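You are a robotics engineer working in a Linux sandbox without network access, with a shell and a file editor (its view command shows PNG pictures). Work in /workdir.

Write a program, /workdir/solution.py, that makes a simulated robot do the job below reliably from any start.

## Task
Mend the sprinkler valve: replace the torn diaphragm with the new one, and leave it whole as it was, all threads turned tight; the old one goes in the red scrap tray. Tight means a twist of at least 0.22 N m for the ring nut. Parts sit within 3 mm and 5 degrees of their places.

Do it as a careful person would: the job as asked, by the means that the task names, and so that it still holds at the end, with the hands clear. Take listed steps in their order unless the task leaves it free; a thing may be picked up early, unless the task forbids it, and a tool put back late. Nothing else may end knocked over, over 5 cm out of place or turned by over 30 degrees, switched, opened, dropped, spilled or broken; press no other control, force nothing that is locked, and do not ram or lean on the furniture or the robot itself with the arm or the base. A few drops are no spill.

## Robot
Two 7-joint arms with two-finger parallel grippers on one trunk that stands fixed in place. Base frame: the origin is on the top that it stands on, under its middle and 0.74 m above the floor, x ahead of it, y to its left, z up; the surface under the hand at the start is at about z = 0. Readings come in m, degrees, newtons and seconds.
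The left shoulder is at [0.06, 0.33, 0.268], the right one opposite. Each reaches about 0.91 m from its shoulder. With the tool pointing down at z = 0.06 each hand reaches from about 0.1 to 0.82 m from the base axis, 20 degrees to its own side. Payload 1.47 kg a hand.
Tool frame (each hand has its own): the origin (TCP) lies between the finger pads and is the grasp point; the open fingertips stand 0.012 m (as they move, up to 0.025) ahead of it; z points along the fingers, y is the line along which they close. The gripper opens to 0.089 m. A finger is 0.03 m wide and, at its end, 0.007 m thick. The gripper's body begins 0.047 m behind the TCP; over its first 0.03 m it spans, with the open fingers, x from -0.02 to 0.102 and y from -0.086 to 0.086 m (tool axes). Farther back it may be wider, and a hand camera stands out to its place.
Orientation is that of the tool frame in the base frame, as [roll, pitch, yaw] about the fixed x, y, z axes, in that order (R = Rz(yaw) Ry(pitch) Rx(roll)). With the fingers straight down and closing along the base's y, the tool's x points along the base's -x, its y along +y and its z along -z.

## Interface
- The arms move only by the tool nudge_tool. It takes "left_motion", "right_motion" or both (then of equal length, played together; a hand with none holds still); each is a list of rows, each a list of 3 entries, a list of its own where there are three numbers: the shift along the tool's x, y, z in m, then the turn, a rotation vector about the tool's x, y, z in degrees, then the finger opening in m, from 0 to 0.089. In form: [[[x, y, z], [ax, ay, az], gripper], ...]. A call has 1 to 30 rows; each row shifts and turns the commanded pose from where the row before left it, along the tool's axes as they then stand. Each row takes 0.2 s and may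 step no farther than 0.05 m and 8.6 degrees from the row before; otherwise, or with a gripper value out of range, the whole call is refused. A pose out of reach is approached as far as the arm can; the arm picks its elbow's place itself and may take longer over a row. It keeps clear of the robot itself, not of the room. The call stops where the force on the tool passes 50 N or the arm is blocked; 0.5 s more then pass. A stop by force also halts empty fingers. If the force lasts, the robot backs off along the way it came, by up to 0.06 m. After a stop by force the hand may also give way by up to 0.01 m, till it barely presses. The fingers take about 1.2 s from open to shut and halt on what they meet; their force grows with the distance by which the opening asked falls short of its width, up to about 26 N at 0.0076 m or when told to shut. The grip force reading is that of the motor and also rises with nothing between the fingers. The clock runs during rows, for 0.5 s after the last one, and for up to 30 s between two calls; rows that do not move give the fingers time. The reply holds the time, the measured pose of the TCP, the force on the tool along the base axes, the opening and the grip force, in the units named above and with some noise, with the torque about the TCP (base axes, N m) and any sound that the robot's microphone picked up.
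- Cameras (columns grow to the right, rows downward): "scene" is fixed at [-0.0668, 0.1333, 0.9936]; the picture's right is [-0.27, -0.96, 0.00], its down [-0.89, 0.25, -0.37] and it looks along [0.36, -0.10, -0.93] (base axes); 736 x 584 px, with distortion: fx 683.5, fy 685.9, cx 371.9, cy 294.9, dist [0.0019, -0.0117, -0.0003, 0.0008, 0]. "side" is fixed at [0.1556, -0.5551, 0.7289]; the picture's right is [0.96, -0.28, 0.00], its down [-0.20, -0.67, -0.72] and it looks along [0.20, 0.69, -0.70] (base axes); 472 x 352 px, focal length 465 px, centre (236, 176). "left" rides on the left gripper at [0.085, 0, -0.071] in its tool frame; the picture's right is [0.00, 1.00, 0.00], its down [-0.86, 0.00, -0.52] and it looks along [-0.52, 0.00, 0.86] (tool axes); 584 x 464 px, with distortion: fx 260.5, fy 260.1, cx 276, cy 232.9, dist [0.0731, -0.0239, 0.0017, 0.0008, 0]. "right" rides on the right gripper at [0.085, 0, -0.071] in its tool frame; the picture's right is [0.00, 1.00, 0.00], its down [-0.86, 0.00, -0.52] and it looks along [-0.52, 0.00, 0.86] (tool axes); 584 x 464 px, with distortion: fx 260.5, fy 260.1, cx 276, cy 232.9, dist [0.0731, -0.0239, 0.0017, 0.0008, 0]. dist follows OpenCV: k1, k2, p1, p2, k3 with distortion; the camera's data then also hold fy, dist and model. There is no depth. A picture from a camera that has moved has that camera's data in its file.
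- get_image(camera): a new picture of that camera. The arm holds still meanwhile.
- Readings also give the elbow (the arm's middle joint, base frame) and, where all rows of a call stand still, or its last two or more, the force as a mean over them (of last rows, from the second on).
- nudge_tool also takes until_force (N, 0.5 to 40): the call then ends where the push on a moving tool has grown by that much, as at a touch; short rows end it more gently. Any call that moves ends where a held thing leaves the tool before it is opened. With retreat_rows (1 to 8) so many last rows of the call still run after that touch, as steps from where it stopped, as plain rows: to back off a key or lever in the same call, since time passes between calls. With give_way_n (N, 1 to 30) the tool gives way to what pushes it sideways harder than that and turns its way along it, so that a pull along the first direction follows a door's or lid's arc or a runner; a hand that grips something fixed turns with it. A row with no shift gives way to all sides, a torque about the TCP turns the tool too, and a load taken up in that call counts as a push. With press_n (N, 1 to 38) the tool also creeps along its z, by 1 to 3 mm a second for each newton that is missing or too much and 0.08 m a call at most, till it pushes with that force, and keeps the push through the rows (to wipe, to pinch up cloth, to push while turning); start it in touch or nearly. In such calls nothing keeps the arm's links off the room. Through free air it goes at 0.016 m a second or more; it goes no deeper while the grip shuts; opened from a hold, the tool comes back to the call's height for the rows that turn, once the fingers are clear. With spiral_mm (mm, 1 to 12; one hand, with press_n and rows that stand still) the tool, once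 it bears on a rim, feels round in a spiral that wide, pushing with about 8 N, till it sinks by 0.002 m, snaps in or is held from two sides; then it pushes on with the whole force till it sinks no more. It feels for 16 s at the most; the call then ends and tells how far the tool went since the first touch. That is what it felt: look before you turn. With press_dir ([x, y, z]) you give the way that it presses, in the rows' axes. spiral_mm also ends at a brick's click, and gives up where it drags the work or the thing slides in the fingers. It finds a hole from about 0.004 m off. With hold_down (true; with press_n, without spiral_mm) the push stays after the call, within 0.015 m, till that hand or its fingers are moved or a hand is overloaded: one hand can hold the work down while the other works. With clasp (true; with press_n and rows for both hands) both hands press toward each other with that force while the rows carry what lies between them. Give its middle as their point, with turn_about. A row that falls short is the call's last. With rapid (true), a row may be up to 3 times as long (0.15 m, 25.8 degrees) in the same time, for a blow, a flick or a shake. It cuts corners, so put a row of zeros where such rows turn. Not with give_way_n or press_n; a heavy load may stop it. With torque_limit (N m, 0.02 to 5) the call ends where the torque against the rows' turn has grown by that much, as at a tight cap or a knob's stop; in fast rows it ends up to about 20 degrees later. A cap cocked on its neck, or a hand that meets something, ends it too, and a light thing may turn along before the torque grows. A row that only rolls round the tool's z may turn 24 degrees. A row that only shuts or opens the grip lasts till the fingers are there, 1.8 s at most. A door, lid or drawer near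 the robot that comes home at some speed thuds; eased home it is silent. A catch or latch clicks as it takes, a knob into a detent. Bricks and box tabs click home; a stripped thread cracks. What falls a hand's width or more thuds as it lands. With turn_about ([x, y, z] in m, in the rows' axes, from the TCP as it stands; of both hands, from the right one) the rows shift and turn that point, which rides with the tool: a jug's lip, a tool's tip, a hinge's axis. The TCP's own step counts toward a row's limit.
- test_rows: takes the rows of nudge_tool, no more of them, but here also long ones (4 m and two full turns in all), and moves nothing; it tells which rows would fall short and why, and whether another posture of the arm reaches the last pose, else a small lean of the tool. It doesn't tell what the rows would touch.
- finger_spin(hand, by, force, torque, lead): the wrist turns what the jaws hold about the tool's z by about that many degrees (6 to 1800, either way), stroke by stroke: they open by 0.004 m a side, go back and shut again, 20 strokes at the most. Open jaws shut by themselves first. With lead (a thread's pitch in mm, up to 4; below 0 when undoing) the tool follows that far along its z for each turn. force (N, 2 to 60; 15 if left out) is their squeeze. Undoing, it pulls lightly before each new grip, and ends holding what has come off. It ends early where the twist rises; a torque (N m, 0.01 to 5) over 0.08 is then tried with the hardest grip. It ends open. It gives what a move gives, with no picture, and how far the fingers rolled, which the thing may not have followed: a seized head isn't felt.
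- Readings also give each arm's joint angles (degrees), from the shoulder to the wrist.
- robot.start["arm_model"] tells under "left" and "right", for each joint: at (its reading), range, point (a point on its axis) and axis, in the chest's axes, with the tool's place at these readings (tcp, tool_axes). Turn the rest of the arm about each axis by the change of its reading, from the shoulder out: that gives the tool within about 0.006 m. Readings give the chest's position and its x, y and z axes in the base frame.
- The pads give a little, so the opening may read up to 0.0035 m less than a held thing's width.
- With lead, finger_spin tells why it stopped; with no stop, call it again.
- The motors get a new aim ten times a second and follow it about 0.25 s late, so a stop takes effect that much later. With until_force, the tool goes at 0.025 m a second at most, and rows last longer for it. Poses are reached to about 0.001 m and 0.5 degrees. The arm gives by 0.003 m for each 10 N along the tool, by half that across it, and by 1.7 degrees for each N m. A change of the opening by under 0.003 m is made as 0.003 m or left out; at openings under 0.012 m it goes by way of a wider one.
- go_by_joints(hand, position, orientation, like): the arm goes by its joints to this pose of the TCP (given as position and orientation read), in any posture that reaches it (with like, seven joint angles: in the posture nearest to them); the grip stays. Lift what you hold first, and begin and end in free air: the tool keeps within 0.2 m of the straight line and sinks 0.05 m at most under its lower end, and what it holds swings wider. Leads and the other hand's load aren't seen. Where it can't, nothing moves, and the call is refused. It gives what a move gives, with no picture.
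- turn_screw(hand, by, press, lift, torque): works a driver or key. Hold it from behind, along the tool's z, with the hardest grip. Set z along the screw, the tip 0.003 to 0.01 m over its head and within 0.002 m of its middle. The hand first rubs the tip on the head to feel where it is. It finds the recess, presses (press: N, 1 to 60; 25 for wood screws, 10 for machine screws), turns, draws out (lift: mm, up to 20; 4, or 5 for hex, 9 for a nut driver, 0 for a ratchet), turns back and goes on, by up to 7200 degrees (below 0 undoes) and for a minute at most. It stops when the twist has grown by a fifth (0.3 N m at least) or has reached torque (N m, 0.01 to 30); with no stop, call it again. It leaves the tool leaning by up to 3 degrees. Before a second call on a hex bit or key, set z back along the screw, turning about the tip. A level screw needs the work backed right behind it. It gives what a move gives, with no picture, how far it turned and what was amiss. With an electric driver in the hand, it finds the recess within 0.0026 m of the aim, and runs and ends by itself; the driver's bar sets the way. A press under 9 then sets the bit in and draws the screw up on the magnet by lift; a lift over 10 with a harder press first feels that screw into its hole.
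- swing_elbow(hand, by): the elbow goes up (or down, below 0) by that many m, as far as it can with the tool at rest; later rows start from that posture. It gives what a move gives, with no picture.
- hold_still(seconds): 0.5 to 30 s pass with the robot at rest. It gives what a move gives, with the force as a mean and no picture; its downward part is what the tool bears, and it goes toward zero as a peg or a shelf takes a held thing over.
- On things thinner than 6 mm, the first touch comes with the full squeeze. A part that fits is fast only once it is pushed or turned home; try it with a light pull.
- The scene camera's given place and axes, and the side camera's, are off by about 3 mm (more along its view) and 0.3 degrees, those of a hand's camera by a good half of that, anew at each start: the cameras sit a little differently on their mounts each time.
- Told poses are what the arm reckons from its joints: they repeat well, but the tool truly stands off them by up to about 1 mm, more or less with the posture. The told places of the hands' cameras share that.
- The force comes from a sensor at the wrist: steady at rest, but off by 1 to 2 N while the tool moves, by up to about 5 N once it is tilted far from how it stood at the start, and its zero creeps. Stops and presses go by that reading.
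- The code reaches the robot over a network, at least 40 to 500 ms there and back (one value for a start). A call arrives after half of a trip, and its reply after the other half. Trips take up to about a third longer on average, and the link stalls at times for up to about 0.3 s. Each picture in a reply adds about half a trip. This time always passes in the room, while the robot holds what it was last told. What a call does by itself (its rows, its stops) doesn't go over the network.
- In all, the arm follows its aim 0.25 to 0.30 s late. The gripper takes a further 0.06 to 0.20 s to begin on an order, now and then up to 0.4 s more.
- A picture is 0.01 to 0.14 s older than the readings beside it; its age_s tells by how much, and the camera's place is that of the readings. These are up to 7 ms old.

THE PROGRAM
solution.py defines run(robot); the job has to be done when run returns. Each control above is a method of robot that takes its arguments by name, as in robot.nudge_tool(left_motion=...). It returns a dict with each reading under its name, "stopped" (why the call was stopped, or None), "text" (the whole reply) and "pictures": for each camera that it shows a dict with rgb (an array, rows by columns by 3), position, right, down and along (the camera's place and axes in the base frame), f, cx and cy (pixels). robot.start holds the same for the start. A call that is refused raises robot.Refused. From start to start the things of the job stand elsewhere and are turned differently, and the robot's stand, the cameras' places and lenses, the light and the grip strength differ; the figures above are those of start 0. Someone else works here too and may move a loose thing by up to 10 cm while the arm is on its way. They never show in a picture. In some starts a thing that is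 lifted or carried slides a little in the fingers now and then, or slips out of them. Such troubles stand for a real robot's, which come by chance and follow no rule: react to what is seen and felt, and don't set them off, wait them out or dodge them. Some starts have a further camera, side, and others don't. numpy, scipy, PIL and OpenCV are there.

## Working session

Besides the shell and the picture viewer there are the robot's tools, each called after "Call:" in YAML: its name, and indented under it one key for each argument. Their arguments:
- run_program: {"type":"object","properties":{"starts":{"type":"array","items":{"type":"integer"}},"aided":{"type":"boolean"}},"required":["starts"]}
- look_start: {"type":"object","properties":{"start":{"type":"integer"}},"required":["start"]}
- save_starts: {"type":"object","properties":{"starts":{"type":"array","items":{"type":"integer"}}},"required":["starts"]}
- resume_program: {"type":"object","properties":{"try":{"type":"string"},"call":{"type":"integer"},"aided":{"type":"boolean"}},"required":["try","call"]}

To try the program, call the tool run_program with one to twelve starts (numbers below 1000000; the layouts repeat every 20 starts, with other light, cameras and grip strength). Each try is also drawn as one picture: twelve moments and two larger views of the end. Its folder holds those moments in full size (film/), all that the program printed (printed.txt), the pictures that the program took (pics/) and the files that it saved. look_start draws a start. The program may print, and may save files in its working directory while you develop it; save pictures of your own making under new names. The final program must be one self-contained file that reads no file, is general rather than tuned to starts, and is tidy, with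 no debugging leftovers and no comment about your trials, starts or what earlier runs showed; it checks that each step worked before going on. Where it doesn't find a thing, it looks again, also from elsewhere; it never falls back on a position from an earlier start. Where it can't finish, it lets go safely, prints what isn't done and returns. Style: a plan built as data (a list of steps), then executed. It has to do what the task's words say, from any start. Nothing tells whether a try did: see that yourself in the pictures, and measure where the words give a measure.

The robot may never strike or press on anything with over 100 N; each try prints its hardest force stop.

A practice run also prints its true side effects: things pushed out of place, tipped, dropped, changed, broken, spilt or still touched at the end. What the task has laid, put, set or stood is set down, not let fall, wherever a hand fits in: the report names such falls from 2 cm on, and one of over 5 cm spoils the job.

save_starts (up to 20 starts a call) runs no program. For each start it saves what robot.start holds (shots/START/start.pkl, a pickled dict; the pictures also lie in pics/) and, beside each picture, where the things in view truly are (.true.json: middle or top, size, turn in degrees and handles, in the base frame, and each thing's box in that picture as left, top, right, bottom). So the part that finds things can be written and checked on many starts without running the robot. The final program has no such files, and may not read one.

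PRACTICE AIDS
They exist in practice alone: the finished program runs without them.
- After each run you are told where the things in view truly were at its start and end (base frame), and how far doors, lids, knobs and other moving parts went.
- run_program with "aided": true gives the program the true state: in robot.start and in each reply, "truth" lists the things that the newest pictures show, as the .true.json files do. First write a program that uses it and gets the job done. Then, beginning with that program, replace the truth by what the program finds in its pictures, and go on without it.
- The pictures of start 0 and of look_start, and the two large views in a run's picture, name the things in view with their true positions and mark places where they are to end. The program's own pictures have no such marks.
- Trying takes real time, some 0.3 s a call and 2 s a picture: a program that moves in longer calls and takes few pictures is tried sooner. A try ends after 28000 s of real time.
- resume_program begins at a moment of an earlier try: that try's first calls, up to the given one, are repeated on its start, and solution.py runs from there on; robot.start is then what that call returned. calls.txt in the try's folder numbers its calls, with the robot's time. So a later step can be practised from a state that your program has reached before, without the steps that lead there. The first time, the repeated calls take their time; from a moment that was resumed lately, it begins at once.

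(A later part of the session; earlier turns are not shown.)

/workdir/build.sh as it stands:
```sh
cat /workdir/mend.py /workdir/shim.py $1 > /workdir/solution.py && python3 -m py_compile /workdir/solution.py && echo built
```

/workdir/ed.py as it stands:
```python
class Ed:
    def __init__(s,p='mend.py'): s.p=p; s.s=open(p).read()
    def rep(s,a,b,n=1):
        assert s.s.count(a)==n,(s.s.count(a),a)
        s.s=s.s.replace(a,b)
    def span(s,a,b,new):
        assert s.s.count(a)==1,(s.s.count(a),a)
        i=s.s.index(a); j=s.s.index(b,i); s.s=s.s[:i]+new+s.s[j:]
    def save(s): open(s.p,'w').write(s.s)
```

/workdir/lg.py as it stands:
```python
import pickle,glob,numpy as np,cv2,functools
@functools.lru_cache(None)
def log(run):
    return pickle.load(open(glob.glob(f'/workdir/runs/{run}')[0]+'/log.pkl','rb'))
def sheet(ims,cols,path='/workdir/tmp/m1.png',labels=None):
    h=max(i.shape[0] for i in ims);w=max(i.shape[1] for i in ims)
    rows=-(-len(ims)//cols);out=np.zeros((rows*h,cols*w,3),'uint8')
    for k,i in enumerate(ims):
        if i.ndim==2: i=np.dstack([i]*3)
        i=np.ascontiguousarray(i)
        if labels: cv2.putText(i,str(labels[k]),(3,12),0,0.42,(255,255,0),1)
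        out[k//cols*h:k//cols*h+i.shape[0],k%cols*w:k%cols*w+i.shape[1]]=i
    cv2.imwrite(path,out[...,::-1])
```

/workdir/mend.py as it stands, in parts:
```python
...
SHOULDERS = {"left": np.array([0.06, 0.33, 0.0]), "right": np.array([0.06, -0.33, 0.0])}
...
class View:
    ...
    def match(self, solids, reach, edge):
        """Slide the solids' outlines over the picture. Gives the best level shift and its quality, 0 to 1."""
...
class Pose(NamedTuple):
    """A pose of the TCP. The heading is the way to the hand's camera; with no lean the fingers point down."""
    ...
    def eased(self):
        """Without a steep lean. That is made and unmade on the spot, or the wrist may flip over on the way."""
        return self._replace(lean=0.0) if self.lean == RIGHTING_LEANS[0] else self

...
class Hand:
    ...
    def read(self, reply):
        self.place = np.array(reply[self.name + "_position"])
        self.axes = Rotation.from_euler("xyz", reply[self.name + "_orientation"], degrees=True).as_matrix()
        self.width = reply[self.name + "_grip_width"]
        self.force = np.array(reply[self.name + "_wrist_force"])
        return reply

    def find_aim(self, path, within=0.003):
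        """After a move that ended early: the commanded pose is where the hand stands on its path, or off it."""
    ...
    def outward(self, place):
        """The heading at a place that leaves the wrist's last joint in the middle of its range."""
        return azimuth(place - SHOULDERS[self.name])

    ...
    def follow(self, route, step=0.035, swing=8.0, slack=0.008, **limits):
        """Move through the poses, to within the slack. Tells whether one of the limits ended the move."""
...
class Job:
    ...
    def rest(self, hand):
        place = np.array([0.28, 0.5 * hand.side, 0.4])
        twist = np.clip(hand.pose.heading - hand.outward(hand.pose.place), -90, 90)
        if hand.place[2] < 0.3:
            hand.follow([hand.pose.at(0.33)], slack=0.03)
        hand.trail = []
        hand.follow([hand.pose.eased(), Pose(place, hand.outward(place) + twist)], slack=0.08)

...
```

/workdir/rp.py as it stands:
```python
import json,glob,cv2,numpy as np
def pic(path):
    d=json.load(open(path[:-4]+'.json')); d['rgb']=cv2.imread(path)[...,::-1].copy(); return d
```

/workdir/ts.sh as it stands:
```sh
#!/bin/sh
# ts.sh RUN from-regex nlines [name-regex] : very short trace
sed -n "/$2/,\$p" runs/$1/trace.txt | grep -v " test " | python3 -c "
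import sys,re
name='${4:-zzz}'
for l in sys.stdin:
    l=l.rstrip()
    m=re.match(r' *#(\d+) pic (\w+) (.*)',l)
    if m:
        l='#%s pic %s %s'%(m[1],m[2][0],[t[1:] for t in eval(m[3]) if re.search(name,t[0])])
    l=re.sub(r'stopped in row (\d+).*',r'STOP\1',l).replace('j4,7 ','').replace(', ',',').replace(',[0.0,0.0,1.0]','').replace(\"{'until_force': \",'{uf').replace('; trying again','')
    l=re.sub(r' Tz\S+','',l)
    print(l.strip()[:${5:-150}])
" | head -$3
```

```bash
cd /workdir && cat runs/044_start132/trace.txt; echo; cat runs/044_start112/trace.txt
```

```text
       -135-120-105 -90 -75 -60 -45 -30 -15   0  15  30  45  60  75  90 105 120 135
LEFT None joints [-52.9, -37.0, 9.4, 120.5, 5.5, 96.1, 83.1] elbow [-0.015, 0.2168, 0.5329] pos [0.2804, 0.4995, 0.3996]
z0.098   16  16   3   3   5  28   8   9  11  13  14  16  16  17  19  19  20  20  20
z0.130    8   9  11  11  13  19  20  17  13  13  14  20  23  -7 -12  -9  13  22  17
z0.160   13   8   9   8   8  16  19   5  -1   2  13  16  -4 -36 -39 -38 -10  20  14
z0.190   13   8   9   8   8  13   9 -13 -18 -15   2  14  -6 -38 -44 -43 -27   2   9
2, 0.2, 0.1]
right_torque: [-0.04, -0.03, 0.0]
right_grip_width: 0.0801
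right_gripper_force: 0.1
right_joint angles: [-64.6, -32.8, 117.7, 96.4, 30.4, 69.8, 18.2]
right_elbow: [0.0251, -0.1481, 0.5009]
chest position: [0.0, -0.0, 0.268]
chest axes: [[1.0, 0.0, 0.0], [0.0, 1.0, 0.0], [0.0, 0.0, 1.0]]
LEFT 0 joints [-11.9, -38.4, -15.3, 120.4, -9.7, 96.9, 102.7] elbow [-0.082, 0.314, 0.5293] pos [0.2806, 0.4995, 0.3996]
z0.098   >>  >>  >>  >>  >>  >>  >>  >>  >>  >>  >>  >>  >>  32  31  >>  >>  >>  >>
z0.130   >>  >>  >>  >>  >>  >>  >>  >>  >>  >>  >>  >>  >>  35  34  31  28  34  >>
z0.160   >>  >>  >>  >>  >>  >>  >>  >>  >>  >>  >>  >>  >>  25   8  -3  -3   9  35
z0.190   >>  >>  >>  >>  >>  >>  >>  >>  31  23  22  28  >>  20   3  -6  -6   8  34
 0.2, 0.1]
right_torque: [-0.02, -0.02, -0.01]
right_grip_width: 0.0801
right_gripper_force: 0.0
right_joint angles: [-64.6, -32.8, 117.7, 96.4, 30.4, 69.8, 18.2]
right_elbow: [0.0251, -0.1481, 0.5009]
chest position: [0.0, -0.0, 0.268]
chest axes: [[1.0, 0.0, 0.0], [0.0, 1.0, 0.0], [0.0, 0.0, 1.0]]
LEFT 20 joints [8.4, -43.3, -25.9, 119.8, -17.9, 100.0, 113.6] elbow [-0.102, 0.3771, 0.5138] pos [0.2803, 0.4994, 0.3991]
z0.098   >>  >>  >>  >>  >>  >>  >>  >>  >>  >>  >>  >>  >>  29  28  34  >>  >>  >>
z0.130   >>  >>  >>  >>  >>  >>  >>  >>  >>  >>  >>  >>  >>  32  31  37  >>  >>  >>
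z0.160   >>  >>  >>  >>  >>  >>  >>  >>  >>  >>  >>  >>  >>  >>  23  20  26  34  >>
z0.190   >>  >>  >>  >>  >>  >>  >>  >>  >>  >>  >>  >>  >>  34  19  17  23  32  >>
, 0.2, -0.1]
right_torque: [-0.03, -0.02, 0.0]
right_grip_width: 0.0801
right_gripper_force: 0.1
right_joint angles: [-64.6, -32.8, 117.7, 96.4, 30.4, 69.8, 18.2]
right_elbow: [0.0251, -0.1481, 0.5009]
chest position: [0.0, -0.0, 0.268]
chest axes: [[1.0, 0.0, 0.0], [0.0, 1.0, 0.0], [0.0, 0.0, 1.0]]
LEFT 40 joints [23.2, -49.1, -31.8, 118.9, -24.4, 104.2, 122.6] elbow [-0.1061, 0.4309, 0.4941] pos [0.2802, 0.4995, 0.3993]
z0.098   >>  >>  >>  >>  >>  >>  >>  >>  >>  >>  >>  >>  >>  29  28  32  >>  >>  >>
z0.130   >>  >>  >>  >>  >>  >>  >>  >>  >>  >>  >>  >>  >>  32  31  35  >>  >>  >>
z0.160   >>  >>  >>  >>  >>  >>  >>  >>  >>  >>  >>  >>  >>  32  32  32  35  >>  >>
z0.190   >>  >>  >>  >>  >>  >>  >>  >>  >>  >>  >>  >>  >>  28  28  29  32  >>  >>
       -135-120-105 -90 -75 -60 -45 -30 -15   0  15  30  45  60  75  90 105 120 135
LEFT None joints [-51.3, -36.9, 8.3, 120.4, 5.1, 96.1, 83.5] elbow [-0.0181, 0.22, 0.5341] pos [0.2799, 0.4995, 0.4]
z0.098   25  26  26  26  26  26  19  11  11  11  16  25  25  26  26  26  26  26  25
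z0.130   12   8  11   8  11  22  19  16  11  13  14  19  22 -10 -15 -12   9  20  16
z0.160    9   6   8   6   6  14  16   3  -4  -1  11  14  -6 -38 -43 -39 -13  17  13
z0.190   11   6   8   6   8  12   8 -15 -20 -17  -1  13  -7 -39 -46 -44 -29   0   8
.0, -0.2]
right_torque: [0.01, 0.01, 0.01]
right_grip_width: 0.0799
right_gripper_force: 0.0
right_joint angles: [21.6, 28.4, 54.4, 96.8, -24.9, 67.9, 54.3]
right_elbow: [0.1989, -0.2291, 0.5113]
chest position: [0.0002, 0.0001, 0.2679]
chest axes: [[1.0, 0.0, 0.0], [0.0, 1.0, 0.0], [0.0, 0.0, 1.0]]
LEFT 0 joints [-12.1, -38.4, -15.2, 120.3, -9.6, 97.0, 102.5] elbow [-0.082, 0.3142, 0.5289] pos [0.2801, 0.4995, 0.4]
z0.098   >>  >>  >>  >>  >>  >>  >>  >>  >>  >>  >>  >>  >>  29  29  37  >>  >>  >>
z0.130   >>  >>  >>  >>  >>  >>  >>  >>  >>  >>  >>  >>  >>  32  32  25  23  31  >>
z0.160   >>  >>  >>  >>  >>  >>  >>  >>  >>  >>  35  >>  >>  20   5  -7  -7   8  35
z0.190   >>  >>  >>  >>  >>  >>  >>  >>  28  20  19  26  >>  16   0  -9  -7   6  34
.0, -0.1]
right_torque: [0.0, -0.01, 0.02]
right_grip_width: 0.0799
right_gripper_force: 0.0
right_joint angles: [21.6, 28.4, 54.4, 96.8, -24.9, 67.9, 54.3]
right_elbow: [0.1989, -0.2291, 0.5113]
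chest position: [0.0002, 0.0001, 0.2679]
chest axes: [[1.0, 0.0, 0.0], [0.0, 1.0, 0.0], [0.0, 0.0, 1.0]]
LEFT 20 joints [8.5, -43.4, -25.9, 119.6, -17.9, 100.2, 113.5] elbow [-0.1019, 0.3769, 0.5131] pos [0.2798, 0.4993, 0.4004]
z0.098   >>  >>  >>  >>  >>  >>  >>  >>  >>  >>  >>  >>  >>  26  26  32  >>  >>  >>
z0.130   >>  >>  >>  >>  >>  >>  >>  >>  >>  >>  >>  >>  >>  31  29  37  >>  >>  >>
z0.160   >>  >>  >>  >>  >>  >>  >>  >>  >>  >>  >>  >>  >>  35  19  19  25  32  >>
z0.190   >>  >>  >>  >>  >>  >>  >>  >>  >>  >>  >>  >>  >>  32  16  14  22  31  >>
.1, -0.2]
right_torque: [-0.02, 0.0, 0.01]
right_grip_width: 0.0799
right_gripper_force: 0.1
right_joint angles: [21.6, 28.4, 54.4, 96.8, -24.9, 67.9, 54.3]
right_elbow: [0.1989, -0.2291, 0.5113]
chest position: [0.0002, 0.0001, 0.2679]
chest axes: [[1.0, 0.0, 0.0], [0.0, 1.0, 0.0], [0.0, 0.0, 1.0]]
LEFT 40 joints [22.9, -49.0, -31.7, 118.9, -24.3, 104.2, 122.3] elbow [-0.106, 0.4299, 0.494] pos [0.2797, 0.4993, 0.3999]
z0.098   >>  >>  >>  >>  >>  >>  >>  >>  >>  >>  >>  >>  >>  26  25  31  >>  >>  >>
z0.130   >>  >>  >>  >>  >>  >>  >>  >>  >>  >>  >>  >>  >>  29  28  34  >>  >>  >>
z0.160   >>  >>  >>  >>  >>  >>  >>  >>  >>  >>  >>  >>  >>  31  31  29  34  >>  >>
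z0.190   >>  >>  >>  >>  >>  >>  >>  >>  >>  >>  >>  >>  37  26  26  26  31  >>  >>
```

```bash
cd /workdir && cat > e35.py <<'EOF'
from ed import Ed
e = Ed()
e.rep('''SHOULDER_HEIGHT = 0.268
''', '''SHOULDER_HEIGHT = 0.268
TUCKED = [40, -35, -45, 120, -27, 97]       # the first six joints of an arm at rest with its elbow held outward
''')
e.rep('''        twist = self.side * robot.start[name + "_joint angles"][6]
        self.find_aim([Pose(self.place, self.outward(self.place) + twist)])
''', '''        self.find_aim([Pose(self.place, self.outward(self.place) + self.side * self.joints[6])])
''')
e.rep('''        self.width = reply[self.name + "_grip_width"]
''', '''        self.joints = reply[self.name + "_joint angles"]
        self.width = reply[self.name + "_grip_width"]
''')
e.rep('''    def roll_to(self, goal):
''', '''    def tuck_elbow(self):
        """Swing the elbow outward with the hand at rest, which turns the shoulder out of the other arm's way."""
        if self.joints[0] < 15:
            orientation = Rotation.from_matrix(self.aim_axes).as_euler("xyz", degrees=True)
            with contextlib.suppress(self.robot.Refused):
                self.read(self.robot.go_by_joints(hand=self.name, position=self.pose.place.tolist(),
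                                                  orientation=orientation.tolist(), like=TUCKED + [self.joints[6]]))
            self.find_aim([self.pose])

    def roll_to(self, goal):
''')
e.rep('''        hand.follow([hand.pose.eased(), Pose(place, hand.outward(place) + twist)], slack=0.08)
''', '''        hand.follow([hand.pose.eased(), Pose(place, hand.outward(place) + twist)], slack=0.08)
        beside_valve = not self.valve.lost and np.linalg.norm(self.valve.place - SHOULDERS[hand.name]) < 0.3
        if beside_valve and hand is not self.main:
            hand.tuck_elbow()
''')
e.rep('''        for hand in self.hands:
            if count > 2:
                self.rest(hand)
''', '''        for hand in self.hands:
            self.rest(hand)
''')
e.save()
EOF
python3 e35.py && sh build.sh && awk 'length > 120' mend.py | wc -l
```

```text
built
0
```

Call:
run_program:
  starts: [132,152,112,172,150,130,110,32]

```text
start 132: the program ran to its end; ended at 388 s after 201 calls; force stops 0; side effects: none; picture: runs/045_start132/film.png
truly, at the start (base frame, m): new diaphragm middle [0.327, 0.154, 0.014], turned -153.0 degrees; valve bonnet middle [0.23, 0.22, 0.107], turned -90.0 degrees; ring nut middle [0.23, 0.22, 0.082], turned -90.0 degrees; red scrap tray top [0.29, -0.05, 0.004], turned -90.0 degrees; red scrap tray middle [0.29, -0.05, 0.013], turned -90.0 degrees; leaflet middle [0.513, 0.301, 0.133], turned -86.0 degrees
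truly, at the end (base frame, m): new diaphragm middle [0.23, 0.219, 0.084], turned -153.0 degrees; valve bonnet middle [0.23, 0.22, 0.107], turned -90.0 degrees; ring nut middle [0.23, 0.22, 0.082], turned 88.0 degrees; torn diaphragm middle [0.29, -0.05, 0.018], turned -90.0 degrees; red scrap tray top [0.291, -0.049, 0.004], turned -90.0 degrees; leaflet middle [0.513, 0.301, 0.133], turned -86.0 degrees; red scrap tray middle [0.291, -0.049, 0.013], turned -90.0 degrees
insert new diaphragm: it is not where it was; trying again
The valve is mended and tight, and the torn diaphragm is in the scrap tray.

start 152: the program ran to its end; ended at 781 s after 368 calls; force stops 0; side effects: none; picture: runs/045_start152/film.png
truly, at the start (base frame, m): new diaphragm middle [0.327, 0.154, 0.014], turned -153.0 degrees; valve bonnet middle [0.23, 0.22, 0.107], turned -90.0 degrees; ring nut middle [0.23, 0.22, 0.082], turned -90.0 degrees; red scrap tray top [0.29, -0.05, 0.004], turned -90.0 degrees; leaflet middle [0.513, 0.301, 0.133], turned -86.0 degrees; red scrap tray middle [0.29, -0.05, 0.013], turned -90.0 degrees
truly, at the end (base frame, m): new diaphragm middle [0.23, 0.22, 0.084], turned 160.0 degrees; valve bonnet middle [0.23, 0.22, 0.107], turned -90.0 degrees; ring nut middle [0.23, 0.22, 0.082], turned 61.0 degrees; torn diaphragm middle [0.292, -0.048, 0.018], turned -90.0 degrees; red scrap tray top [0.291, -0.049, 0.004], turned -90.0 degrees; leaflet middle [0.513, 0.301, 0.133], turned -86.0 degrees; red scrap tray middle [0.291, -0.049, 0.013], turned -90.0 degrees
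insert new diaphragm: it is not between the fingers; trying again
insert new diaphragm: it has to be taken anew, straight and by the main hand; trying again
screw on ring nut: it is not between the fingers; trying again
screw on ring nut: it has to be taken anew, straight and by the main hand; trying again
screw on ring nut: it is not between the fingers; trying again
screw on ring nut: it has to be taken anew, straight and by the main hand; trying again
screw on ring nut: it is not between the fingers; trying again
screw on ring nut: it has to be taken anew, straight and by the main hand; trying again
screw on ring nut: it is not between the fingers; trying again
screw on ring nut: it has to be taken anew, straight and by the main hand; trying again
screw on ring nut: it is not between the fingers; trying again
screw on ring nut: it has to be taken anew, straight and by the main hand; trying again
screw on ring nut: it is not between the fingers; trying again
screw on ring nut: it has to be taken anew, straight and by the main hand; trying again
screw on ring nut: it is not between the fingers; trying again
screw on ring nut: it has to be taken anew, straight and by the main hand; trying again
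The valve is mended and tight, and the torn diaphragm is in the scrap tray.

start 112: the program ran to its end; ended at 387 s after 203 calls; force stops 0; side effects: none; picture: runs/045_start112/film.png
truly, at the start (base frame, m): new diaphragm middle [0.327, 0.154, 0.014], turned -153.0 degrees; valve bonnet middle [0.23, 0.22, 0.107], turned -90.0 degrees; ring nut middle [0.23, 0.22, 0.082], turned -90.0 degrees; red scrap tray top [0.29, -0.05, 0.004], turned -90.0 degrees; leaflet middle [0.513, 0.301, 0.133], turned -86.0 degrees; red scrap tray middle [0.29, -0.05, 0.013], turned -90.0 degrees
truly, at the end (base frame, m): new diaphragm middle [0.23, 0.22, 0.084], turned -153.0 degrees; valve bonnet middle [0.23, 0.221, 0.107], turned -90.0 degrees; ring nut middle [0.23, 0.22, 0.082], turned 63.0 degrees; torn diaphragm middle [0.292, -0.049, 0.018], turned -90.0 degrees; red scrap tray top [0.29, -0.049, 0.004], turned -90.0 degrees; leaflet middle [0.513, 0.301, 0.133], turned -86.0 degrees; red scrap tray middle [0.29, -0.049, 0.013], turned -90.0 degrees
insert new diaphragm: it is not where it was; trying again
The valve is mended and tight, and the torn diaphragm is in the scrap tray.

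start 172: the program ran to its end; ended at 481 s after 254 calls; force stops 0; side effects: none; picture: runs/045_start172/film.png
truly, at the start (base frame, m): new diaphragm middle [0.327, 0.154, 0.014], turned -153.0 degrees; valve bonnet middle [0.23, 0.22, 0.107], turned -90.0 degrees; ring nut middle [0.23, 0.22, 0.082], turned -90.0 degrees; red scrap tray top [0.29, -0.05, 0.004], turned -90.0 degrees; leaflet middle [0.513, 0.301, 0.133], turned -86.0 degrees; red scrap tray middle [0.29, -0.05, 0.013], turned -90.0 degrees
truly, at the end (base frame, m): new diaphragm middle [0.23, 0.22, 0.084], turned -157.0 degrees; valve bonnet middle [0.23, 0.221, 0.107], turned 127.0 degrees; ring nut middle [0.23, 0.22, 0.082], turned 67.0 degrees; torn diaphragm middle [0.289, -0.051, 0.018], turned -90.0 degrees; red scrap tray top [0.29, -0.052, 0.004], turned -91.0 degrees; leaflet middle [0.513, 0.301, 0.133], turned -86.0 degrees; red scrap tray middle [0.29, -0.052, 0.013], turned -91.0 degrees
set aside bonnet: it does not stand where it was put; trying again
insert new diaphragm: it is not where it was; trying again
insert bonnet: it has to be taken anew, straight and by the main hand; trying again
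insert bonnet: it slipped out of the fingers; trying again
insert bonnet: it has to be taken anew, straight and by the main hand; trying again
The valve is mended and tight, and the torn diaphragm is in the scrap tray.

start 150: the program ran to its end; ended at 423 s after 211 calls; force stops 0; side effects: none; picture: runs/045_start150/film.png
truly, at the start (base frame, m): new diaphragm middle [0.089, -0.048, 0.014], turned 15.0 degrees; valve bonnet middle [0.23, 0.17, 0.107], turned -90.0 degrees; ring nut middle [0.23, 0.17, 0.082], turned -90.0 degrees; red scrap tray top [0.202, -0.103, 0.004], turned 90.0 degrees; leaflet middle [0.453, 0.2, 0.133], turned -76.0 degrees
truly, at the end (base frame, m): new diaphragm middle [0.23, 0.17, 0.084], turned 89.0 degrees; valve bonnet middle [0.231, 0.17, 0.107], turned -91.0 degrees; ring nut middle [0.23, 0.17, 0.082], turned 76.0 degrees; torn diaphragm middle [0.202, -0.103, 0.018], turned -91.0 degrees; red scrap tray top [0.202, -0.103, 0.004], turned 90.0 degrees; leaflet middle [0.453, 0.2, 0.133], turned -76.0 degrees; red scrap tray middle [0.202, -0.103, 0.013], turned 90.0 degrees
insert new diaphragm: it is not where it was; trying again
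insert new diaphragm: it has to be taken anew, straight and by the main hand; trying again
The valve is mended and tight, and the torn diaphragm is in the scrap tray.

start 130: the program ran to its end; ended at 448 s after 197 calls; force stops 0; side effects: none; picture: runs/045_start130/film.png
truly, at the start (base frame, m): new diaphragm middle [0.089, -0.048, 0.014], turned 15.0 degrees; valve bonnet middle [0.23, 0.17, 0.107], turned -90.0 degrees; ring nut middle [0.23, 0.17, 0.082], turned -90.0 degrees; red scrap tray top [0.202, -0.103, 0.004], turned 90.0 degrees; leaflet middle [0.453, 0.2, 0.133], turned -76.0 degrees
truly, at the end (base frame, m): new diaphragm middle [0.229, 0.171, 0.084], turned 39.0 degrees; valve bonnet middle [0.23, 0.171, 0.107], turned -90.0 degrees; ring nut middle [0.23, 0.17, 0.082], turned 67.0 degrees; torn diaphragm middle [0.203, -0.102, 0.018], turned -90.0 degrees; red scrap tray top [0.202, -0.103, 0.004], turned 90.0 degrees; leaflet middle [0.453, 0.2, 0.133], turned -76.0 degrees; red scrap tray middle [0.202, -0.103, 0.013], turned 90.0 degrees
insert new diaphragm: it is not where it was; trying again
The valve is mended and tight, and the torn diaphragm is in the scrap tray.

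start 110: the program ran to its end; ended at 456 s after 209 calls; force stops 0; side effects: none; picture: runs/045_start110/film.png
truly, at the start (base frame, m): new diaphragm middle [0.089, -0.048, 0.014], turned 15.0 degrees; valve bonnet middle [0.23, 0.17, 0.107], turned -90.0 degrees; ring nut middle [0.23, 0.17, 0.082], turned -90.0 degrees; red scrap tray top [0.202, -0.103, 0.004], turned 90.0 degrees; leaflet middle [0.453, 0.2, 0.133], turned -76.0 degrees; red scrap tray middle [0.202, -0.103, 0.013], turned 90.0 degrees
truly, at the end (base frame, m): new diaphragm middle [0.23, 0.17, 0.084], turned 14.0 degrees; valve bonnet middle [0.23, 0.171, 0.107], turned -91.0 degrees; ring nut middle [0.23, 0.17, 0.082], turned 46.0 degrees; torn diaphragm middle [0.201, -0.101, 0.018], turned -91.0 degrees; red scrap tray top [0.202, -0.103, 0.004], turned 90.0 degrees; leaflet middle [0.453, 0.2, 0.133], turned -76.0 degrees; red scrap tray middle [0.202, -0.103, 0.013], turned 90.0 degrees
insert new diaphragm: it has to be taken anew, straight and by the main hand; trying again
The valve is mended and tight, and the torn diaphragm is in the scrap tray.

start 32: the program ran to its end; ended at 470 s after 224 calls; force stops 0; side effects: none; picture: runs/045_start32/film.png
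truly, at the start (base frame, m): new diaphragm middle [0.327, 0.154, 0.014], turned -153.0 degrees; valve bonnet middle [0.23, 0.22, 0.107], turned -90.0 degrees; ring nut middle [0.23, 0.22, 0.082], turned -90.0 degrees; red scrap tray top [0.29, -0.05, 0.004], turned -90.0 degrees; leaflet middle [0.513, 0.301, 0.133], turned -86.0 degrees; red scrap tray middle [0.29, -0.05, 0.013], turned -90.0 degrees
truly, at the end (base frame, m): new diaphragm middle [0.23, 0.22, 0.084], turned -153.0 degrees; valve bonnet middle [0.23, 0.221, 0.107], turned -89.0 degrees; ring nut middle [0.23, 0.22, 0.082], turned 69.0 degrees; torn diaphragm middle [0.292, -0.049, 0.018], turned -89.0 degrees; red scrap tray top [0.29, -0.05, 0.004], turned -90.0 degrees; leaflet middle [0.513, 0.301, 0.133], turned -86.0 degrees; red scrap tray middle [0.29, -0.05, 0.013], turned -90.0 degrees
insert new diaphragm: it is not where it was; trying again
insert bonnet: it did not sink into its seat; trying again
The valve is mended and tight, and the torn diaphragm is in the scrap tray.
```

```bash
cd /workdir && grep "centre_on_valve ('" runs/045_*/trace.txt | cut -c1-150; sh ts.sh 045_start152 "STEP ('screw_on" 75 zzz 170
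```

```text
runs/045_start110/trace.txt:    centre_on_valve ('right', [0.2299, 0.1699, 0.0], 'cam', [1.6, 0.7, 0.0], [-41.0, 183.0])
runs/045_start112/trace.txt:    centre_on_valve ('right', [0.2298, 0.2204, 0.0], 'cam', [2.3, 0.3, 0.0], [-39.0, 185.0])
runs/045_start130/trace.txt:    centre_on_valve ('right', [0.23, 0.1705, 0.0], 'cam', [-1.0, -0.4, 0.0], [-41.0, 183.0])
runs/045_start132/trace.txt:    centre_on_valve ('right', [0.2294, 0.2198, 0.0], 'cam', [-1.2, 1.8, 0.0], [-39.0, 185.0])
runs/045_start150/trace.txt:    centre_on_valve ('right', [0.2302, 0.1701, 0.0], 'cam', [-1.0, 2.6, 0.0], [-40.0, 184.0])
runs/045_start152/trace.txt:    centre_on_valve ('right', [0.2298, 0.2198, 0.0], 'cam', [1.7, 1.3, 0.0], [-39.0, 185.0])
runs/045_start172/trace.txt:    centre_on_valve ('right', [0.2298, 0.22, 0.0], 'cam', [0.7, 0.6, 0.0], [-39.0, 185.0])
runs/045_start32/trace.txt:    centre_on_valve ('right', [0.2301, 0.2201, 0.0], 'cam', [0.5, 0.5, 0.0], [-39.0, 185.0])
STEP ('screw_on','ring nut') call 178 t 375.1
#180 t380 r 20r  p[0.4286,-0.0382,0.0824] w0.0749 F[0.1,0.7,-0.4] [127,-118]
approach ('right',[0.429,-0.0384,0.0263],170,132,0)
#181 pic r []
search grey [('0.62',[0.429,-0.039,0.0],[0.0,-0.0,1.0])]
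spot ('ring nut',True,[0.4288,-0.039,0.0])
#182 t385 r 16r {uf5} p[0.4278,-0.0384,0.0252] w0.0749 F[0.2,0.8,-0.3] [128,-112]
#183 pic r []
fit Q0.39 [0.4327,-0.0378,0.0] shift [3.9,1.2,0.0]
#184 t388 r 6r  p[0.4286,-0.0384,0.0764] w0.0749 F[0.2,0.9,-0.5] [127,-118]
screw on ring nut: it is not between the fingers
#186 t392 r 11r  p[0.4289,-0.0391,0.2396] w0.0889 F[0.3,0.8,-0.4] [115,-132]
approach ('right',[0.4288,-0.039,0.24],170,132,0.0)
#187 pic r []
search grey [('0.87',[0.427,-0.039,0.0],[0.0,-0.0,1.0]),('0.79',[0.427,-0.039,0.017],[0.0,0.0,-1.0]),('0.79',[0.427,-0.039,0.017],[0.0,0.0,-1.0])]
spot ('ring nut',True,[0.4266,-0.0392,0.0])
#189 t397 r 11r  p[0.4266,-0.039,0.0826] w0.0749 F[0.1,0.8,-0.6] [128,-119]
approach ('right',[0.4266,-0.0392,0.0263],170,132,0)
#190 pic r []
search grey [('0.63',[0.428,-0.04,0.0],[0.0,-0.0,1.0]),('0.44',[0.431,-0.041,0.017],[0.0,0.0,-1.0]),('0.44',[0.431,-0.041,0.017],[0.0,0.0,-1.0])]
spot ('ring nut',True,[0.4285,-0.0398,0.0])
#191 t403 r 16r {uf5} p[0.4289,-0.0403,0.0254] w0.0749 F[0.2,0.9,-0.1] [128,-112]
#192 t406 r 1r  p[0.429,-0.0405,0.0256] w0.0588 F[0.1,0.9,0.2] [128,-112]
#193 t407 r 4r {uf12} p[0.4287,-0.0401,0.0405] w0.0588 F[0.2,0.9,-0.5] [128,-114]
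#195 t410 r 6r  p[0.4328,-0.041,0.0545] w0.0588 F[0.0,0.7,-0.3] [127,-116]
approach ('right',[0.4325,-0.0407,0.0258],170,132,0.0)
#196 t414 r 26r {uf4} p[0.432,-0.0409,0.0258] w0.0588 F[0.1,0.6,0.2] [127,-113] STOP14
lower ('gap -0.0','xy err',[-0.5,-0.2],'foot',[0.6,0.6,25.6])
#197 t415 r 1r  p[0.4321,-0.0409,0.0258] w0.0749 F[0.2,0.6,-0.3] [127,-113]
#198 t417 r 3r  p[0.432,-0.0407,0.0709] w0.0749 F[0.2,0.7,-0.4] [127,-118]
#199 pic r []
search grey [('0.59',[0.432,-0.04,0.0],[0.0,-0.0,1.0]),('0.40',[0.435,-0.042,0.017],[0.0,0.0,-1.0]),('0.40',[0.435,-0.042,0.017],[0.0,0.0,-1.0])]
spot ('ring nut',True,[0.4319,-0.0396,0.0])
screw on ring nut: it has to be taken anew,straight and by the main hand
#201 t422 r 6r  p[0.4322,-0.0395,0.0825] w0.0749 F[0.1,0.6,-0.5] [127,-119]
approach ('right',[0.4319,-0.0396,0.0263],170,132,0)
#202 pic r []
search grey [('0.63',[0.432,-0.041,0.0],[0.0,-0.0,1.0])]
spot ('ring nut',True,[0.4317,-0.0408,0.0])
#203 t427 r 16r {uf5} p[0.4317,-0.0408,0.0256] w0.0749 F[0.3,0.7,0.0] [127,-112]
#204 pic r []
fit Q0.38 [0.4358,-0.0389,0.0] shift [4.1,2.0,0.0]
#205 t430 r 6r  p[0.4313,-0.0408,0.0762] w0.0749 F[0.0,0.8,-0.5] [127,-118]
screw on ring nut: it is not between the fingers
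#207 t433 r 11r  p[0.4322,-0.04,0.2393] w0.0889 F[0.0,0.8,-0.2] [115,-132]
approach ('right',[0.4317,-0.0408,0.24],170,132,0.0)
#208 pic r []
search grey [('0.86',[0.43,-0.04,0.0],[0.0,-0.0,1.0]),('0.79',[0.43,-0.04,0.017],[0.0,0.0,-1.0]),('0.79',[0.43,-0.04,0.017],[0.0,0.0,-1.0])]
spot ('ring nut',True,[0.4297,-0.0402,0.0])
#210 t439 r 11r  p[0.4295,-0.0399,0.0824] w0.0749 F[0.0,0.6,0.1] [127,-118]
approach ('right',[0.4297,-0.0402,0.0263],170,132,0)
#211 pic r []
search grey [('0.64',[0.431,-0.041,0.0],[0.0,-0.0,1.0]),('0.44',[0.434,-0.042,0.017],[0.0,0.0,-1.0]),('0.44',[0.434,-0.042,0.017],[0.0,0.0,-1.0])]
spot ('ring nut',True,[0.4315,-0.0407,0.0])
#212 t445 r 16r {uf5} p[0.4316,-0.0407,0.0255] w0.0749 F[-0.4,0.9,-0.8] [127,-112]
#213 t447 r 1r  p[0.4318,-0.0408,0.0257] w0.0588 F[0.0,0.8,0.0] [127,-112]
#214 t449 r 3r {uf12} p[0.4314,-0.0415,0.0411] w0.0588 F[0.0,0.8,-0.4] [128,-114]
#216 t451 r 6r  p[0.4323,-0.0407,0.0546] w0.0588 F[-0.1,0.7,-0.3] [127,-116]
approach ('right',[0.4324,-0.0403,0.0259],170,132,0.0)
#217 t455 r 26r {uf4} p[0.433,-0.0401,0.026] w0.0588 F[0.5,0.7,0.3] [127,-113] STOP14
lower ('gap 0.1','xy err',[0.6,0.2],'foot',[0.4,0.2,25.7])
#218 t456 r 1r  p[0.433,-0.0401,0.0259] w0.0749 F[0.1,0.9,-0.2] [127,-113]
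#219 t458 r 4r  p[0.4328,-0.0397,0.0715] w0.0749 F[-0.1,0.8,-0.3] [127,-118]
#220 pic r []
search grey [('0.58',[0.433,-0.04,0.0],[0.0,-0.0,1.0]),('0.41',[0.436,-0.042,0.017],[0.0,-0.0,-1.0]),('0.41',[0.436,-0.042,0.017],[0.0,-0.0,-1.0])]
spot ('ring nut',True,[0.433,-0.0397,0.0])
screw on ring nut: it has to be taken anew,straight and by the main hand
#222 t463 r 6r  p[0.4332,-0.0397,0.0829] w0.0749 F[0.0,0.8,-0.2] [126,-119]
approach ('right',[0.433,-0.0397,0.0263],170,132,0)
#223 pic r []
search grey [('0.64',[0.433,-0.04,0.0],[0.0,-0.0,1.0])]
spot ('ring nut',True,[0.4329,-0.0402,0.0])
#224 t468 r 16r {uf5} p[0.4326,-0.0408,0.026] w0.0749 F[0.0,0.8,0.0] [127,-112]
#225 pic r []
fit Q0.39 [0.4371,-0.0386,0.0] shift [4.2,1.6,0.0]
```

```bash
cd /workdir && sh ts.sh 045_start172 "STEP ('set_aside', 'ring" 60 zzz 170; cat pc.py
```

```text
STEP ('set_aside','ring nut') call 58 t 125.4
#60 t131 r 24r  p[0.4244,-0.0356,0.0566] w0.0589 F[-0.4,-0.4,-0.3] [128,-115]
approach ('right',[0.424,-0.036,0.0265],170,131,0.0)
#61 t135 r 27r {uf4} p[0.425,-0.0353,0.0262] w0.0589 F[0.1,0.1,0.5] [128,-111] STOP16
lower ('gap -0.3','xy err',[1.0,0.7],'foot',[0.0,-0.0,26.3])
#62 t136 r 1r  p[0.425,-0.0353,0.0262] w0.0749 F[-0.2,0.0,0.2] [128,-111]
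#63 t137 r 3r  p[0.424,-0.0357,0.0713] w0.0749 F[-0.1,0.1,0.1] [128,-116]
#64 pic r []
search grey [('0.61',[0.425,-0.035,0.0],[0.0,-0.0,1.0])]
spot ('ring nut',True,[0.4252,-0.0353,0.0])
STEP ('set_aside','bonnet') call 64 t 137.0
#66 t142 r 20r  p[0.2301,0.2202,0.1787] w0.0419 F[0.3,0.0,-0.4] [94,-82]
approach ('right',[0.2298,0.22,0.138],170,97,0.0)
#67 t145 r 12r {uf5} p[0.2305,0.2201,0.1376] w0.0419 F[-0.1,-0.1,-0.2] [97,-80]
#68 t146 r 1r  p[0.2305,0.2201,0.1377] w0.0237 F[0.1,-0.1,-0.3] [98,-80]
#69 t148 r 4r {uf40} p[0.23,0.2201,0.1532] w0.0237 F[0.0,0.2,-1.0] [97,-80]
#71 t152 r 18r  p[0.3366,0.068,0.092] w0.0237 F[-0.1,-0.3,-0.6] [123,-99]
approach ('right',[0.3366,0.0679,0.0629],170,115,0.0)
#72 t154 r 26r {uf4} p[0.3377,0.068,0.0847] w0.0237 F[0.6,0.6,0.3] [123,-99] STOP6
#73 t155 r 25r {uf4} p[0.3367,0.0675,0.0843] w0.0237 F[-0.8,-0.3,1.8] [123,-99] STOP1
lower ('gap 21.4','xy err',[0.1,-0.4],'foot',[0.7,-0.0,62.7])
#74 t156 r 1r  p[0.337,0.0675,0.0842] w0.0419 F[-0.3,-0.3,-0.3] [123,-99]
#75 t157 r 3r  p[0.3372,0.0674,0.1294] w0.0419 F[-0.2,-0.1,0.0] [122,-103]
#76 pic r []
search green [('0.20',[0.329,0.026,0.0],[0.0,-0.0,1.0])]
spot ('bonnet',False,[0.3359,0.0675,0.0])
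set aside bonnet: it does not stand where it was put
#78 t160 r 9r  p[0.337,0.0675,0.2399] w0.0890 F[-0.1,0.3,0.0] [112,-112]
approach ('right',[0.3359,0.0675,0.24],170,115,0.0)
#79 pic r []
search green [('0.78',[0.28,0.061,0.025],[-0.8,-0.5,-0.2]),('0.78',[0.28,0.061,0.025],[-0.8,-0.5,-0.2]),('0.45',[0.277,0.064,0.025],[-0.7,-0.7,-0.2])]
spot ('bonnet',True,[0.2797,0.0607,0.0249])
approach None
#81 t165 r 15r  p[0.2573,0.0456,0.0804] w0.0848 F[-0.3,0.4,-0.1] [137,-53]
approach ('right',[0.2571,0.0454,0.0258],124,62,0)
#82 pic r []
search green [('0.57',[0.283,0.061,0.025],[-0.8,-0.5,-0.2]),('0.57',[0.283,0.061,0.025],[-0.8,-0.5,-0.2]),('0.38',[0.276,0.042,0.025],[-0.4,0.9,-0.2])]
spot ('bonnet',True,[0.2827,0.0613,0.0249])
#83 t170 r 15r {uf5} p[0.2601,0.0461,0.0253] w0.0848 F[0.0,0.3,-0.1] [137,-44]
#84 t172 r 1r  p[0.2603,0.0463,0.0261] w0.0669 F[0.2,0.1,1.0] [137,-43]
#85 t173 r 3r {uf12} p[0.2601,0.046,0.0403] w0.0659 F[-0.3,0.2,-1.1] [137,-46]
#88 t177 r 15r  p[0.3769,0.0419,0.0548] w0.0659 F[-0.2,0.0,-0.9] [122,-125]
approach ('right',[0.3767,0.0424,0.0263],199,149,0.0)
#89 t180 r 26r {uf4} p[0.3768,0.0426,0.0275] w0.0659 F[0.2,-0.2,0.0] [122,-122] STOP13
lower ('gap 1.2','xy err',[0.1,0.2],'foot',[-0.1,27.0,1.2])
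#90 t181 r 1r  p[0.3768,0.0426,0.0274] w0.0845 F[0.1,-0.1,-0.2] [122,-122]
#91 t183 r 3r  p[0.3763,0.0423,0.0724] w0.0845 F[0.3,-0.1,-0.2] [122,-126]
#92 pic r []
search green [('0.61',[0.371,0.071,0.025],[0.3,-0.9,-0.2]),('0.61',[0.371,0.071,0.025],[0.3,-0.9,-0.2]),('0.32',[0.364,0.055,0.025],[0.9,0.5,-0.2])]
spot ('bonnet',True,[0.3708,0.0706,0.0249])
STEP ('set_aside','spring') call 92 t 183.4
#94 t190 r 16r  p[0.2303,0.22,0.1439] w0.0323 F[-0.2,-0.3,-0.2] [97,-93]
approach ('right',[0.2298,0.22,0.1093],185,112,0.0)
#95 t192 r 10r {uf5} p[0.2297,0.2194,0.1102] w0.0323 F[0.3,0.3,-0.2] [99,-92]
#96 t194 r 1r  p[0.2296,0.2193,0.1102] w0.0160 F[0.1,-0.1,-0.1] [99,-91]
#97 t195 r 3r {uf40} p[0.2296,0.2194,0.1245] w0.0160 F[-0.2,0.2,-0.4] [98,-92]
#99 t200 r 21r  p[0.1758,0.017,0.0661] w0.0160 F[0.3,-0.1,0.0] [150,-73]
approach ('right',[0.1759,0.0161,0.0369],140,68,0.0)
#100 t203 r 26r {uf4} p[0.1755,0.017,0.0359] w0.0160 F[0.0,-0.3,-0.3] [150,-59] STOP13
lower ('gap -1.0','xy err',[-0.4,0.9],'foot',[-0.2,0.0,36.2])
"""pc.py RUN calls x,y,z [half-size m] : crops of get_image pictures around a point -> tmp/m1.png"""
import sys,glob,numpy as np,cv2
from rp import pic
from lg import sheet
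def files(run):
    calls=[int(l.split()[0]) for l in open(f'/workdir/runs/{run}/calls.txt') if 'get_image' in l]
    fs=sorted(glob.glob(f'/workdir/runs/{run}/pics/*.png'),key=lambda p:int(p.split('/')[-1].split('_')[0]))
    return dict(zip(calls,fs[-len(calls):]))
def crop(p,at,half,size=260):
    from mend import View
    v=View(p); c=v.project(np.array(at)); r=half*p['f']/((np.array(at)-v.eye)@v.axes[2])
    k=size/2/r; M=np.float32([[k,0,size/2-k*c[0]],[0,k,size/2-k*c[1]]])
    return cv2.warpAffine(p['rgb'],M,(size,size),flags=cv2.INTER_CUBIC)
if __name__=='__main__':
    ims=[];labs=[]
    a=sys.argv[1:]
    while a:
        run,calls,at,half=a[:4]; a=a[4:]
        F=files(run)
        for c in map(int,calls.split(',')):
            ims.append(crop(pic(F[c]),list(map(float,at.split(','))),float(half))); labs.append(f'{run[9:]}#{c}')
    sheet(ims,min(len(ims),5),labels=labs)
```

```bash
cd /workdir && sh ts.sh 045_start172 "STEP ('insert', 'new" 24 zzz 170; python3 pc.py 045_start172 64,76,79,82,92 0.32,0.09,0.01 0.09 045_start152 181,183,187 0.429,-0.039,0.01 0.06
```

```text
STEP ('insert','new diaphragm') call 117 t 228.8
#119 t232 r 13r  p[0.3236,0.1504,0.0881] w0.0262 F[0.2,-0.3,-0.4] [107,-57]
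approach ('right',[0.3235,0.1509,0.0389],140,79,0)
#120 pic r []
search blue [('0.56',[0.334,0.079,0.0])]
spot ('new diaphragm',True,[0.3339,0.0793,0.0])
insert new diaphragm: it is not where it was
#122 t235 r 8r  p[0.3337,0.0791,0.0918] w0.0262 F[0.4,-0.2,-0.3] [121,-64]
approach ('right',[0.3339,0.0793,0.0389],140,84,0)
#123 pic r []
search blue [('0.88',[0.334,0.082,0.0])]
spot ('new diaphragm',True,[0.3344,0.0818,0.0])
#124 t238 r 15r {uf5} p[0.3341,0.0821,0.0386] w0.0262 F[0.1,0.3,-0.1] [121,-59]
#125 pic r []
fit Q0.62 [0.3346,0.0816,0.0] shift [0.3,-0.2,0.0]
#126 t240 r 1r  p[0.3342,0.0822,0.0388] w0.0083 F[0.3,0.1,-0.1] [121,-59]
#127 t241 r 3r {uf40} p[0.3342,0.0812,0.0541] w0.0083 F[0.1,-0.1,-0.8] [121,-60]
#129 t245 r 16r  p[0.2301,0.2206,0.1403] w0.0083 F[0.6,-0.2,-0.5] [97,-48]
approach ('right',[0.2295,0.2203,0.109],140,67,0.0)
#130 t249 r 17r {uf4} p[0.2299,0.2205,0.1085] w0.0083 F[0.5,0.0,0.2] [99,-47] STOP16
lower ('gap -0.5','xy err',[0.4,0.2],'foot',[-0.4,-0.0,38.8])
#131 t250 r 1r  p[0.2299,0.2204,0.1084] w0.0259 F[0.4,-0.3,-0.4] [99,-47]
#132 t251 r 3r  p[0.2295,0.2208,0.1536] w0.0259 F[0.3,-0.3,-0.3] [96,-49]
STEP ('insert','spring') call 132 t 251.2
```

View /workdir/tmp/m1.png

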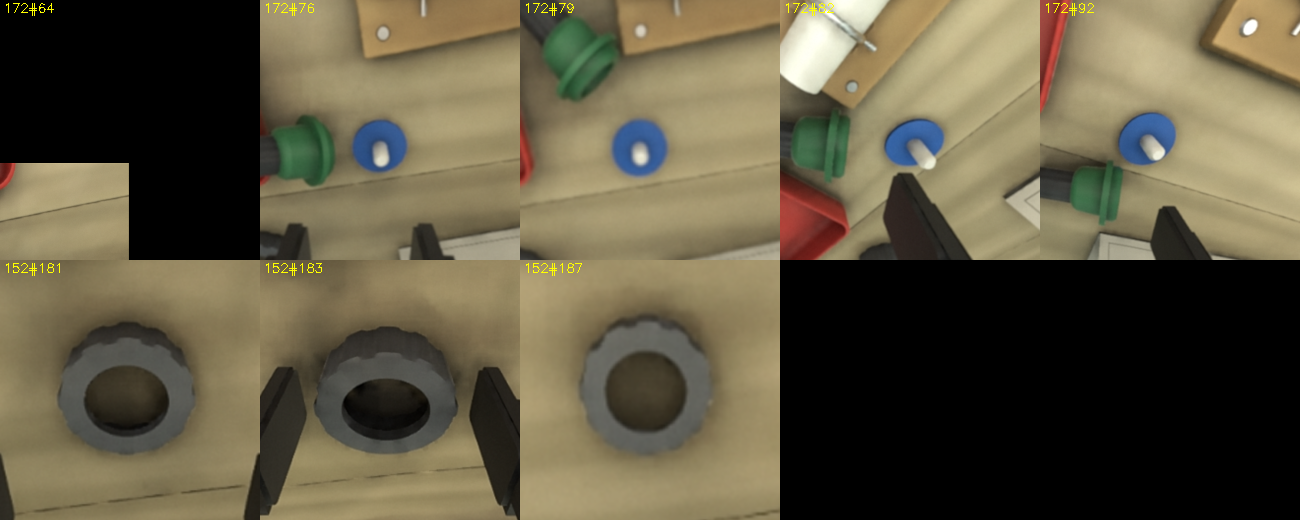

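```bash
cd /workdir && cat runs/0[234]*/printed.txt | grep "trying" | sort | uniq -c | sort -rn | head -40; python3 - <<'EOF'
import glob,re,numpy as np
# how far things were found from first sighting
for f in sorted(glob.glob('runs/0[234]*/trace.txt')):
    t=open(f).read()
    if 'inject' in open(f.replace('trace.txt','solution.py')).read()[-6000:]: continue
    out=[]
    for name in ('new diaphragm','tray'):
        P=[np.array(eval(m)) for m in re.findall(r"spot \('%s', True, (\[.*?\])\)"%name,t)][:2]
        if len(P)==2 and np.linalg.norm(P[0]-P[1])>0.02: out.append((name,np.round(P[1]-P[0],3)[:2].tolist()))
    if out: print(f[5:17],out)
EOF
ls runs/0[234]*/trace.txt | wc -l
```

```text
     48 insert new diaphragm: it has to be taken anew, straight and by the main hand; trying again
     45 insert new diaphragm: it is not where it was; trying again
     33 set aside bonnet: no hand can get at it; trying again
     29 screw on ring nut: it did not sink into its seat; trying again
     29 insert spring: it has to be taken anew, straight and by the main hand; trying again
     28 set aside ring nut: no hand can get at it; trying again
     26 insert bonnet: it has to be taken anew, straight and by the main hand; trying again
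     25 screw on ring nut: it has to be taken anew, straight and by the main hand; trying again
     21 set aside bonnet: it slipped out of the fingers; trying again
     20 set aside spring: no hand can get at it; trying again
     18 scrap torn diaphragm: no hand can get at it; trying again
     18 insert new diaphragm: it slipped out of the fingers; trying again
     17 set aside ring nut: it slipped out of the fingers; trying again
     16 set aside spring: it slipped out of the fingers; trying again
     16 set aside spring: it is not where it was; trying again
     16 scrap torn diaphragm: it slipped out of the fingers; trying again
     16 insert bonnet: the hand cannot get over the valve; trying again
     16 centre on valve: the hand cannot get over the valve; trying again
     15 screw on ring nut: no hand can get at it; trying again
     14 insert bonnet: it slipped out of the fingers; trying again
     13 insert spring: it slipped out of the fingers; trying again
     13 insert new diaphragm: the fingers did not close on it; trying again
     12 insert bonnet: the fingers did not get hold of it; trying again
     11 screw on ring nut: it slipped out of the fingers; trying again
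     10 set aside spring: the fingers did not get hold of it; trying again
     10 insert spring: it is not where it was; trying again
      9 insert bonnet: no hand can get at it; trying again
      9 insert bonnet: it did not sink into its seat; trying again
      9 clear hand: the arm did not get where it was sent; trying again
      7 screw on ring nut: it is not between the fingers; trying again
      7 insert new diaphragm: the arm did not get where it was sent; trying again
      7 insert new diaphragm: no hand can get at it; trying again
      6 set aside bonnet: the arm did not get where it was sent; trying again
      5 set aside bonnet: the fingers did not get hold of it; trying again
      5 set aside bonnet: something is in the way on the table; trying again
      4 scrap torn diaphragm: it is not where it was; trying again
      2 set aside ring nut: the fingers did not get hold of it; trying again
      2 set aside bonnet: it is not where it was; trying again
      2 screw on ring nut: the nut did not run down its thread; trying again
      2 screw on ring nut: it is not where it was; trying again
020_start2/t [('new diaphragm', [-0.004, 0.073])]
029_start42/ [('new diaphragm', [-0.069, 0.032])]
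030_start63/ [('tray', [-0.039, 0.002])]
035_start112 [('new diaphragm', [-0.026, -0.089])]
035_start116 [('new diaphragm', [0.009, -0.055])]
037_start123 [('tray', [-0.007, 0.023])]
045_start130 [('new diaphragm', [-0.058, -0.049])]
045_start172 [('new diaphragm', [0.01, -0.072])]
116
```

```bash
cd /workdir && python3 - <<'EOF'
import glob,re,numpy as np
rows={}
for f in sorted(glob.glob('runs/0[234]*/trace.txt')):
    L=open(f).read().split('\n'); step=None
    for i,l in enumerate(L):
        if l.startswith('STEP'): step=l.split(')')[0][6:]
        m=re.match(r' +fit Q([0-9.]+) .* shift (\[.*\])',l)
        if m and step and ('insert' in step or 'screw_on' in step):
            rows.setdefault(step,[]).append((float(m[1]),np.linalg.norm(eval(m[2])),f[5:17]))
for k,v in rows.items():
    q=np.array([x[0] for x in v]); s=np.array([x[1] for x in v])
    print(k,len(v),'Q pct',np.round(np.percentile(q,[0,2,10,50]),2),'shift pct',np.round(np.percentile(s,[50,90,98,100]),1))
    print('   ',[(x[2],x[0],round(x[1],1)) for x in v if x[0]<0.36 or x[1]>3.2][:20])
EOF
```

```text
'insert', 'new diaphragm' 147 Q pct [0.   0.53 0.58 0.66] shift pct [ 0.4  0.8  1.8 19.5]
    [('020_start2/t', 0.34, np.float64(3.8)), ('036_start110', 0.0, np.float64(8.7)), ('045_start152', 0.0, np.float64(19.5))]
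'insert', 'spring' 100 Q pct [0.43 0.68 0.74 0.86] shift pct [0.6 1.1 1.6 1.9]
    []
'insert', 'bonnet' 108 Q pct [0.63 0.65 0.82 0.92] shift pct [0.4 0.7 0.9 1.1]
    []
'screw_on', 'ring nut' 133 Q pct [0.38 0.39 0.49 0.67] shift pct [0.6 2.5 4.6 4.9]
    [('037_start128', 0.4, np.float64(3.8)), ('045_start152', 0.39, np.float64(4.1)), ('045_start152', 0.38, np.float64(4.6)), ('045_start152', 0.39, np.float64(4.5)), ('045_start152', 0.4, np.float64(4.3)), ('045_start152', 0.39, np.float64(4.9)), ('045_start152', 0.39, np.float64(4.6)), ('045_start152', 0.39, np.float64(4.7)), ('045_start152', 0.4, np.float64(3.9)), ('045_start172', 0.39, np.float64(3.7))]
```

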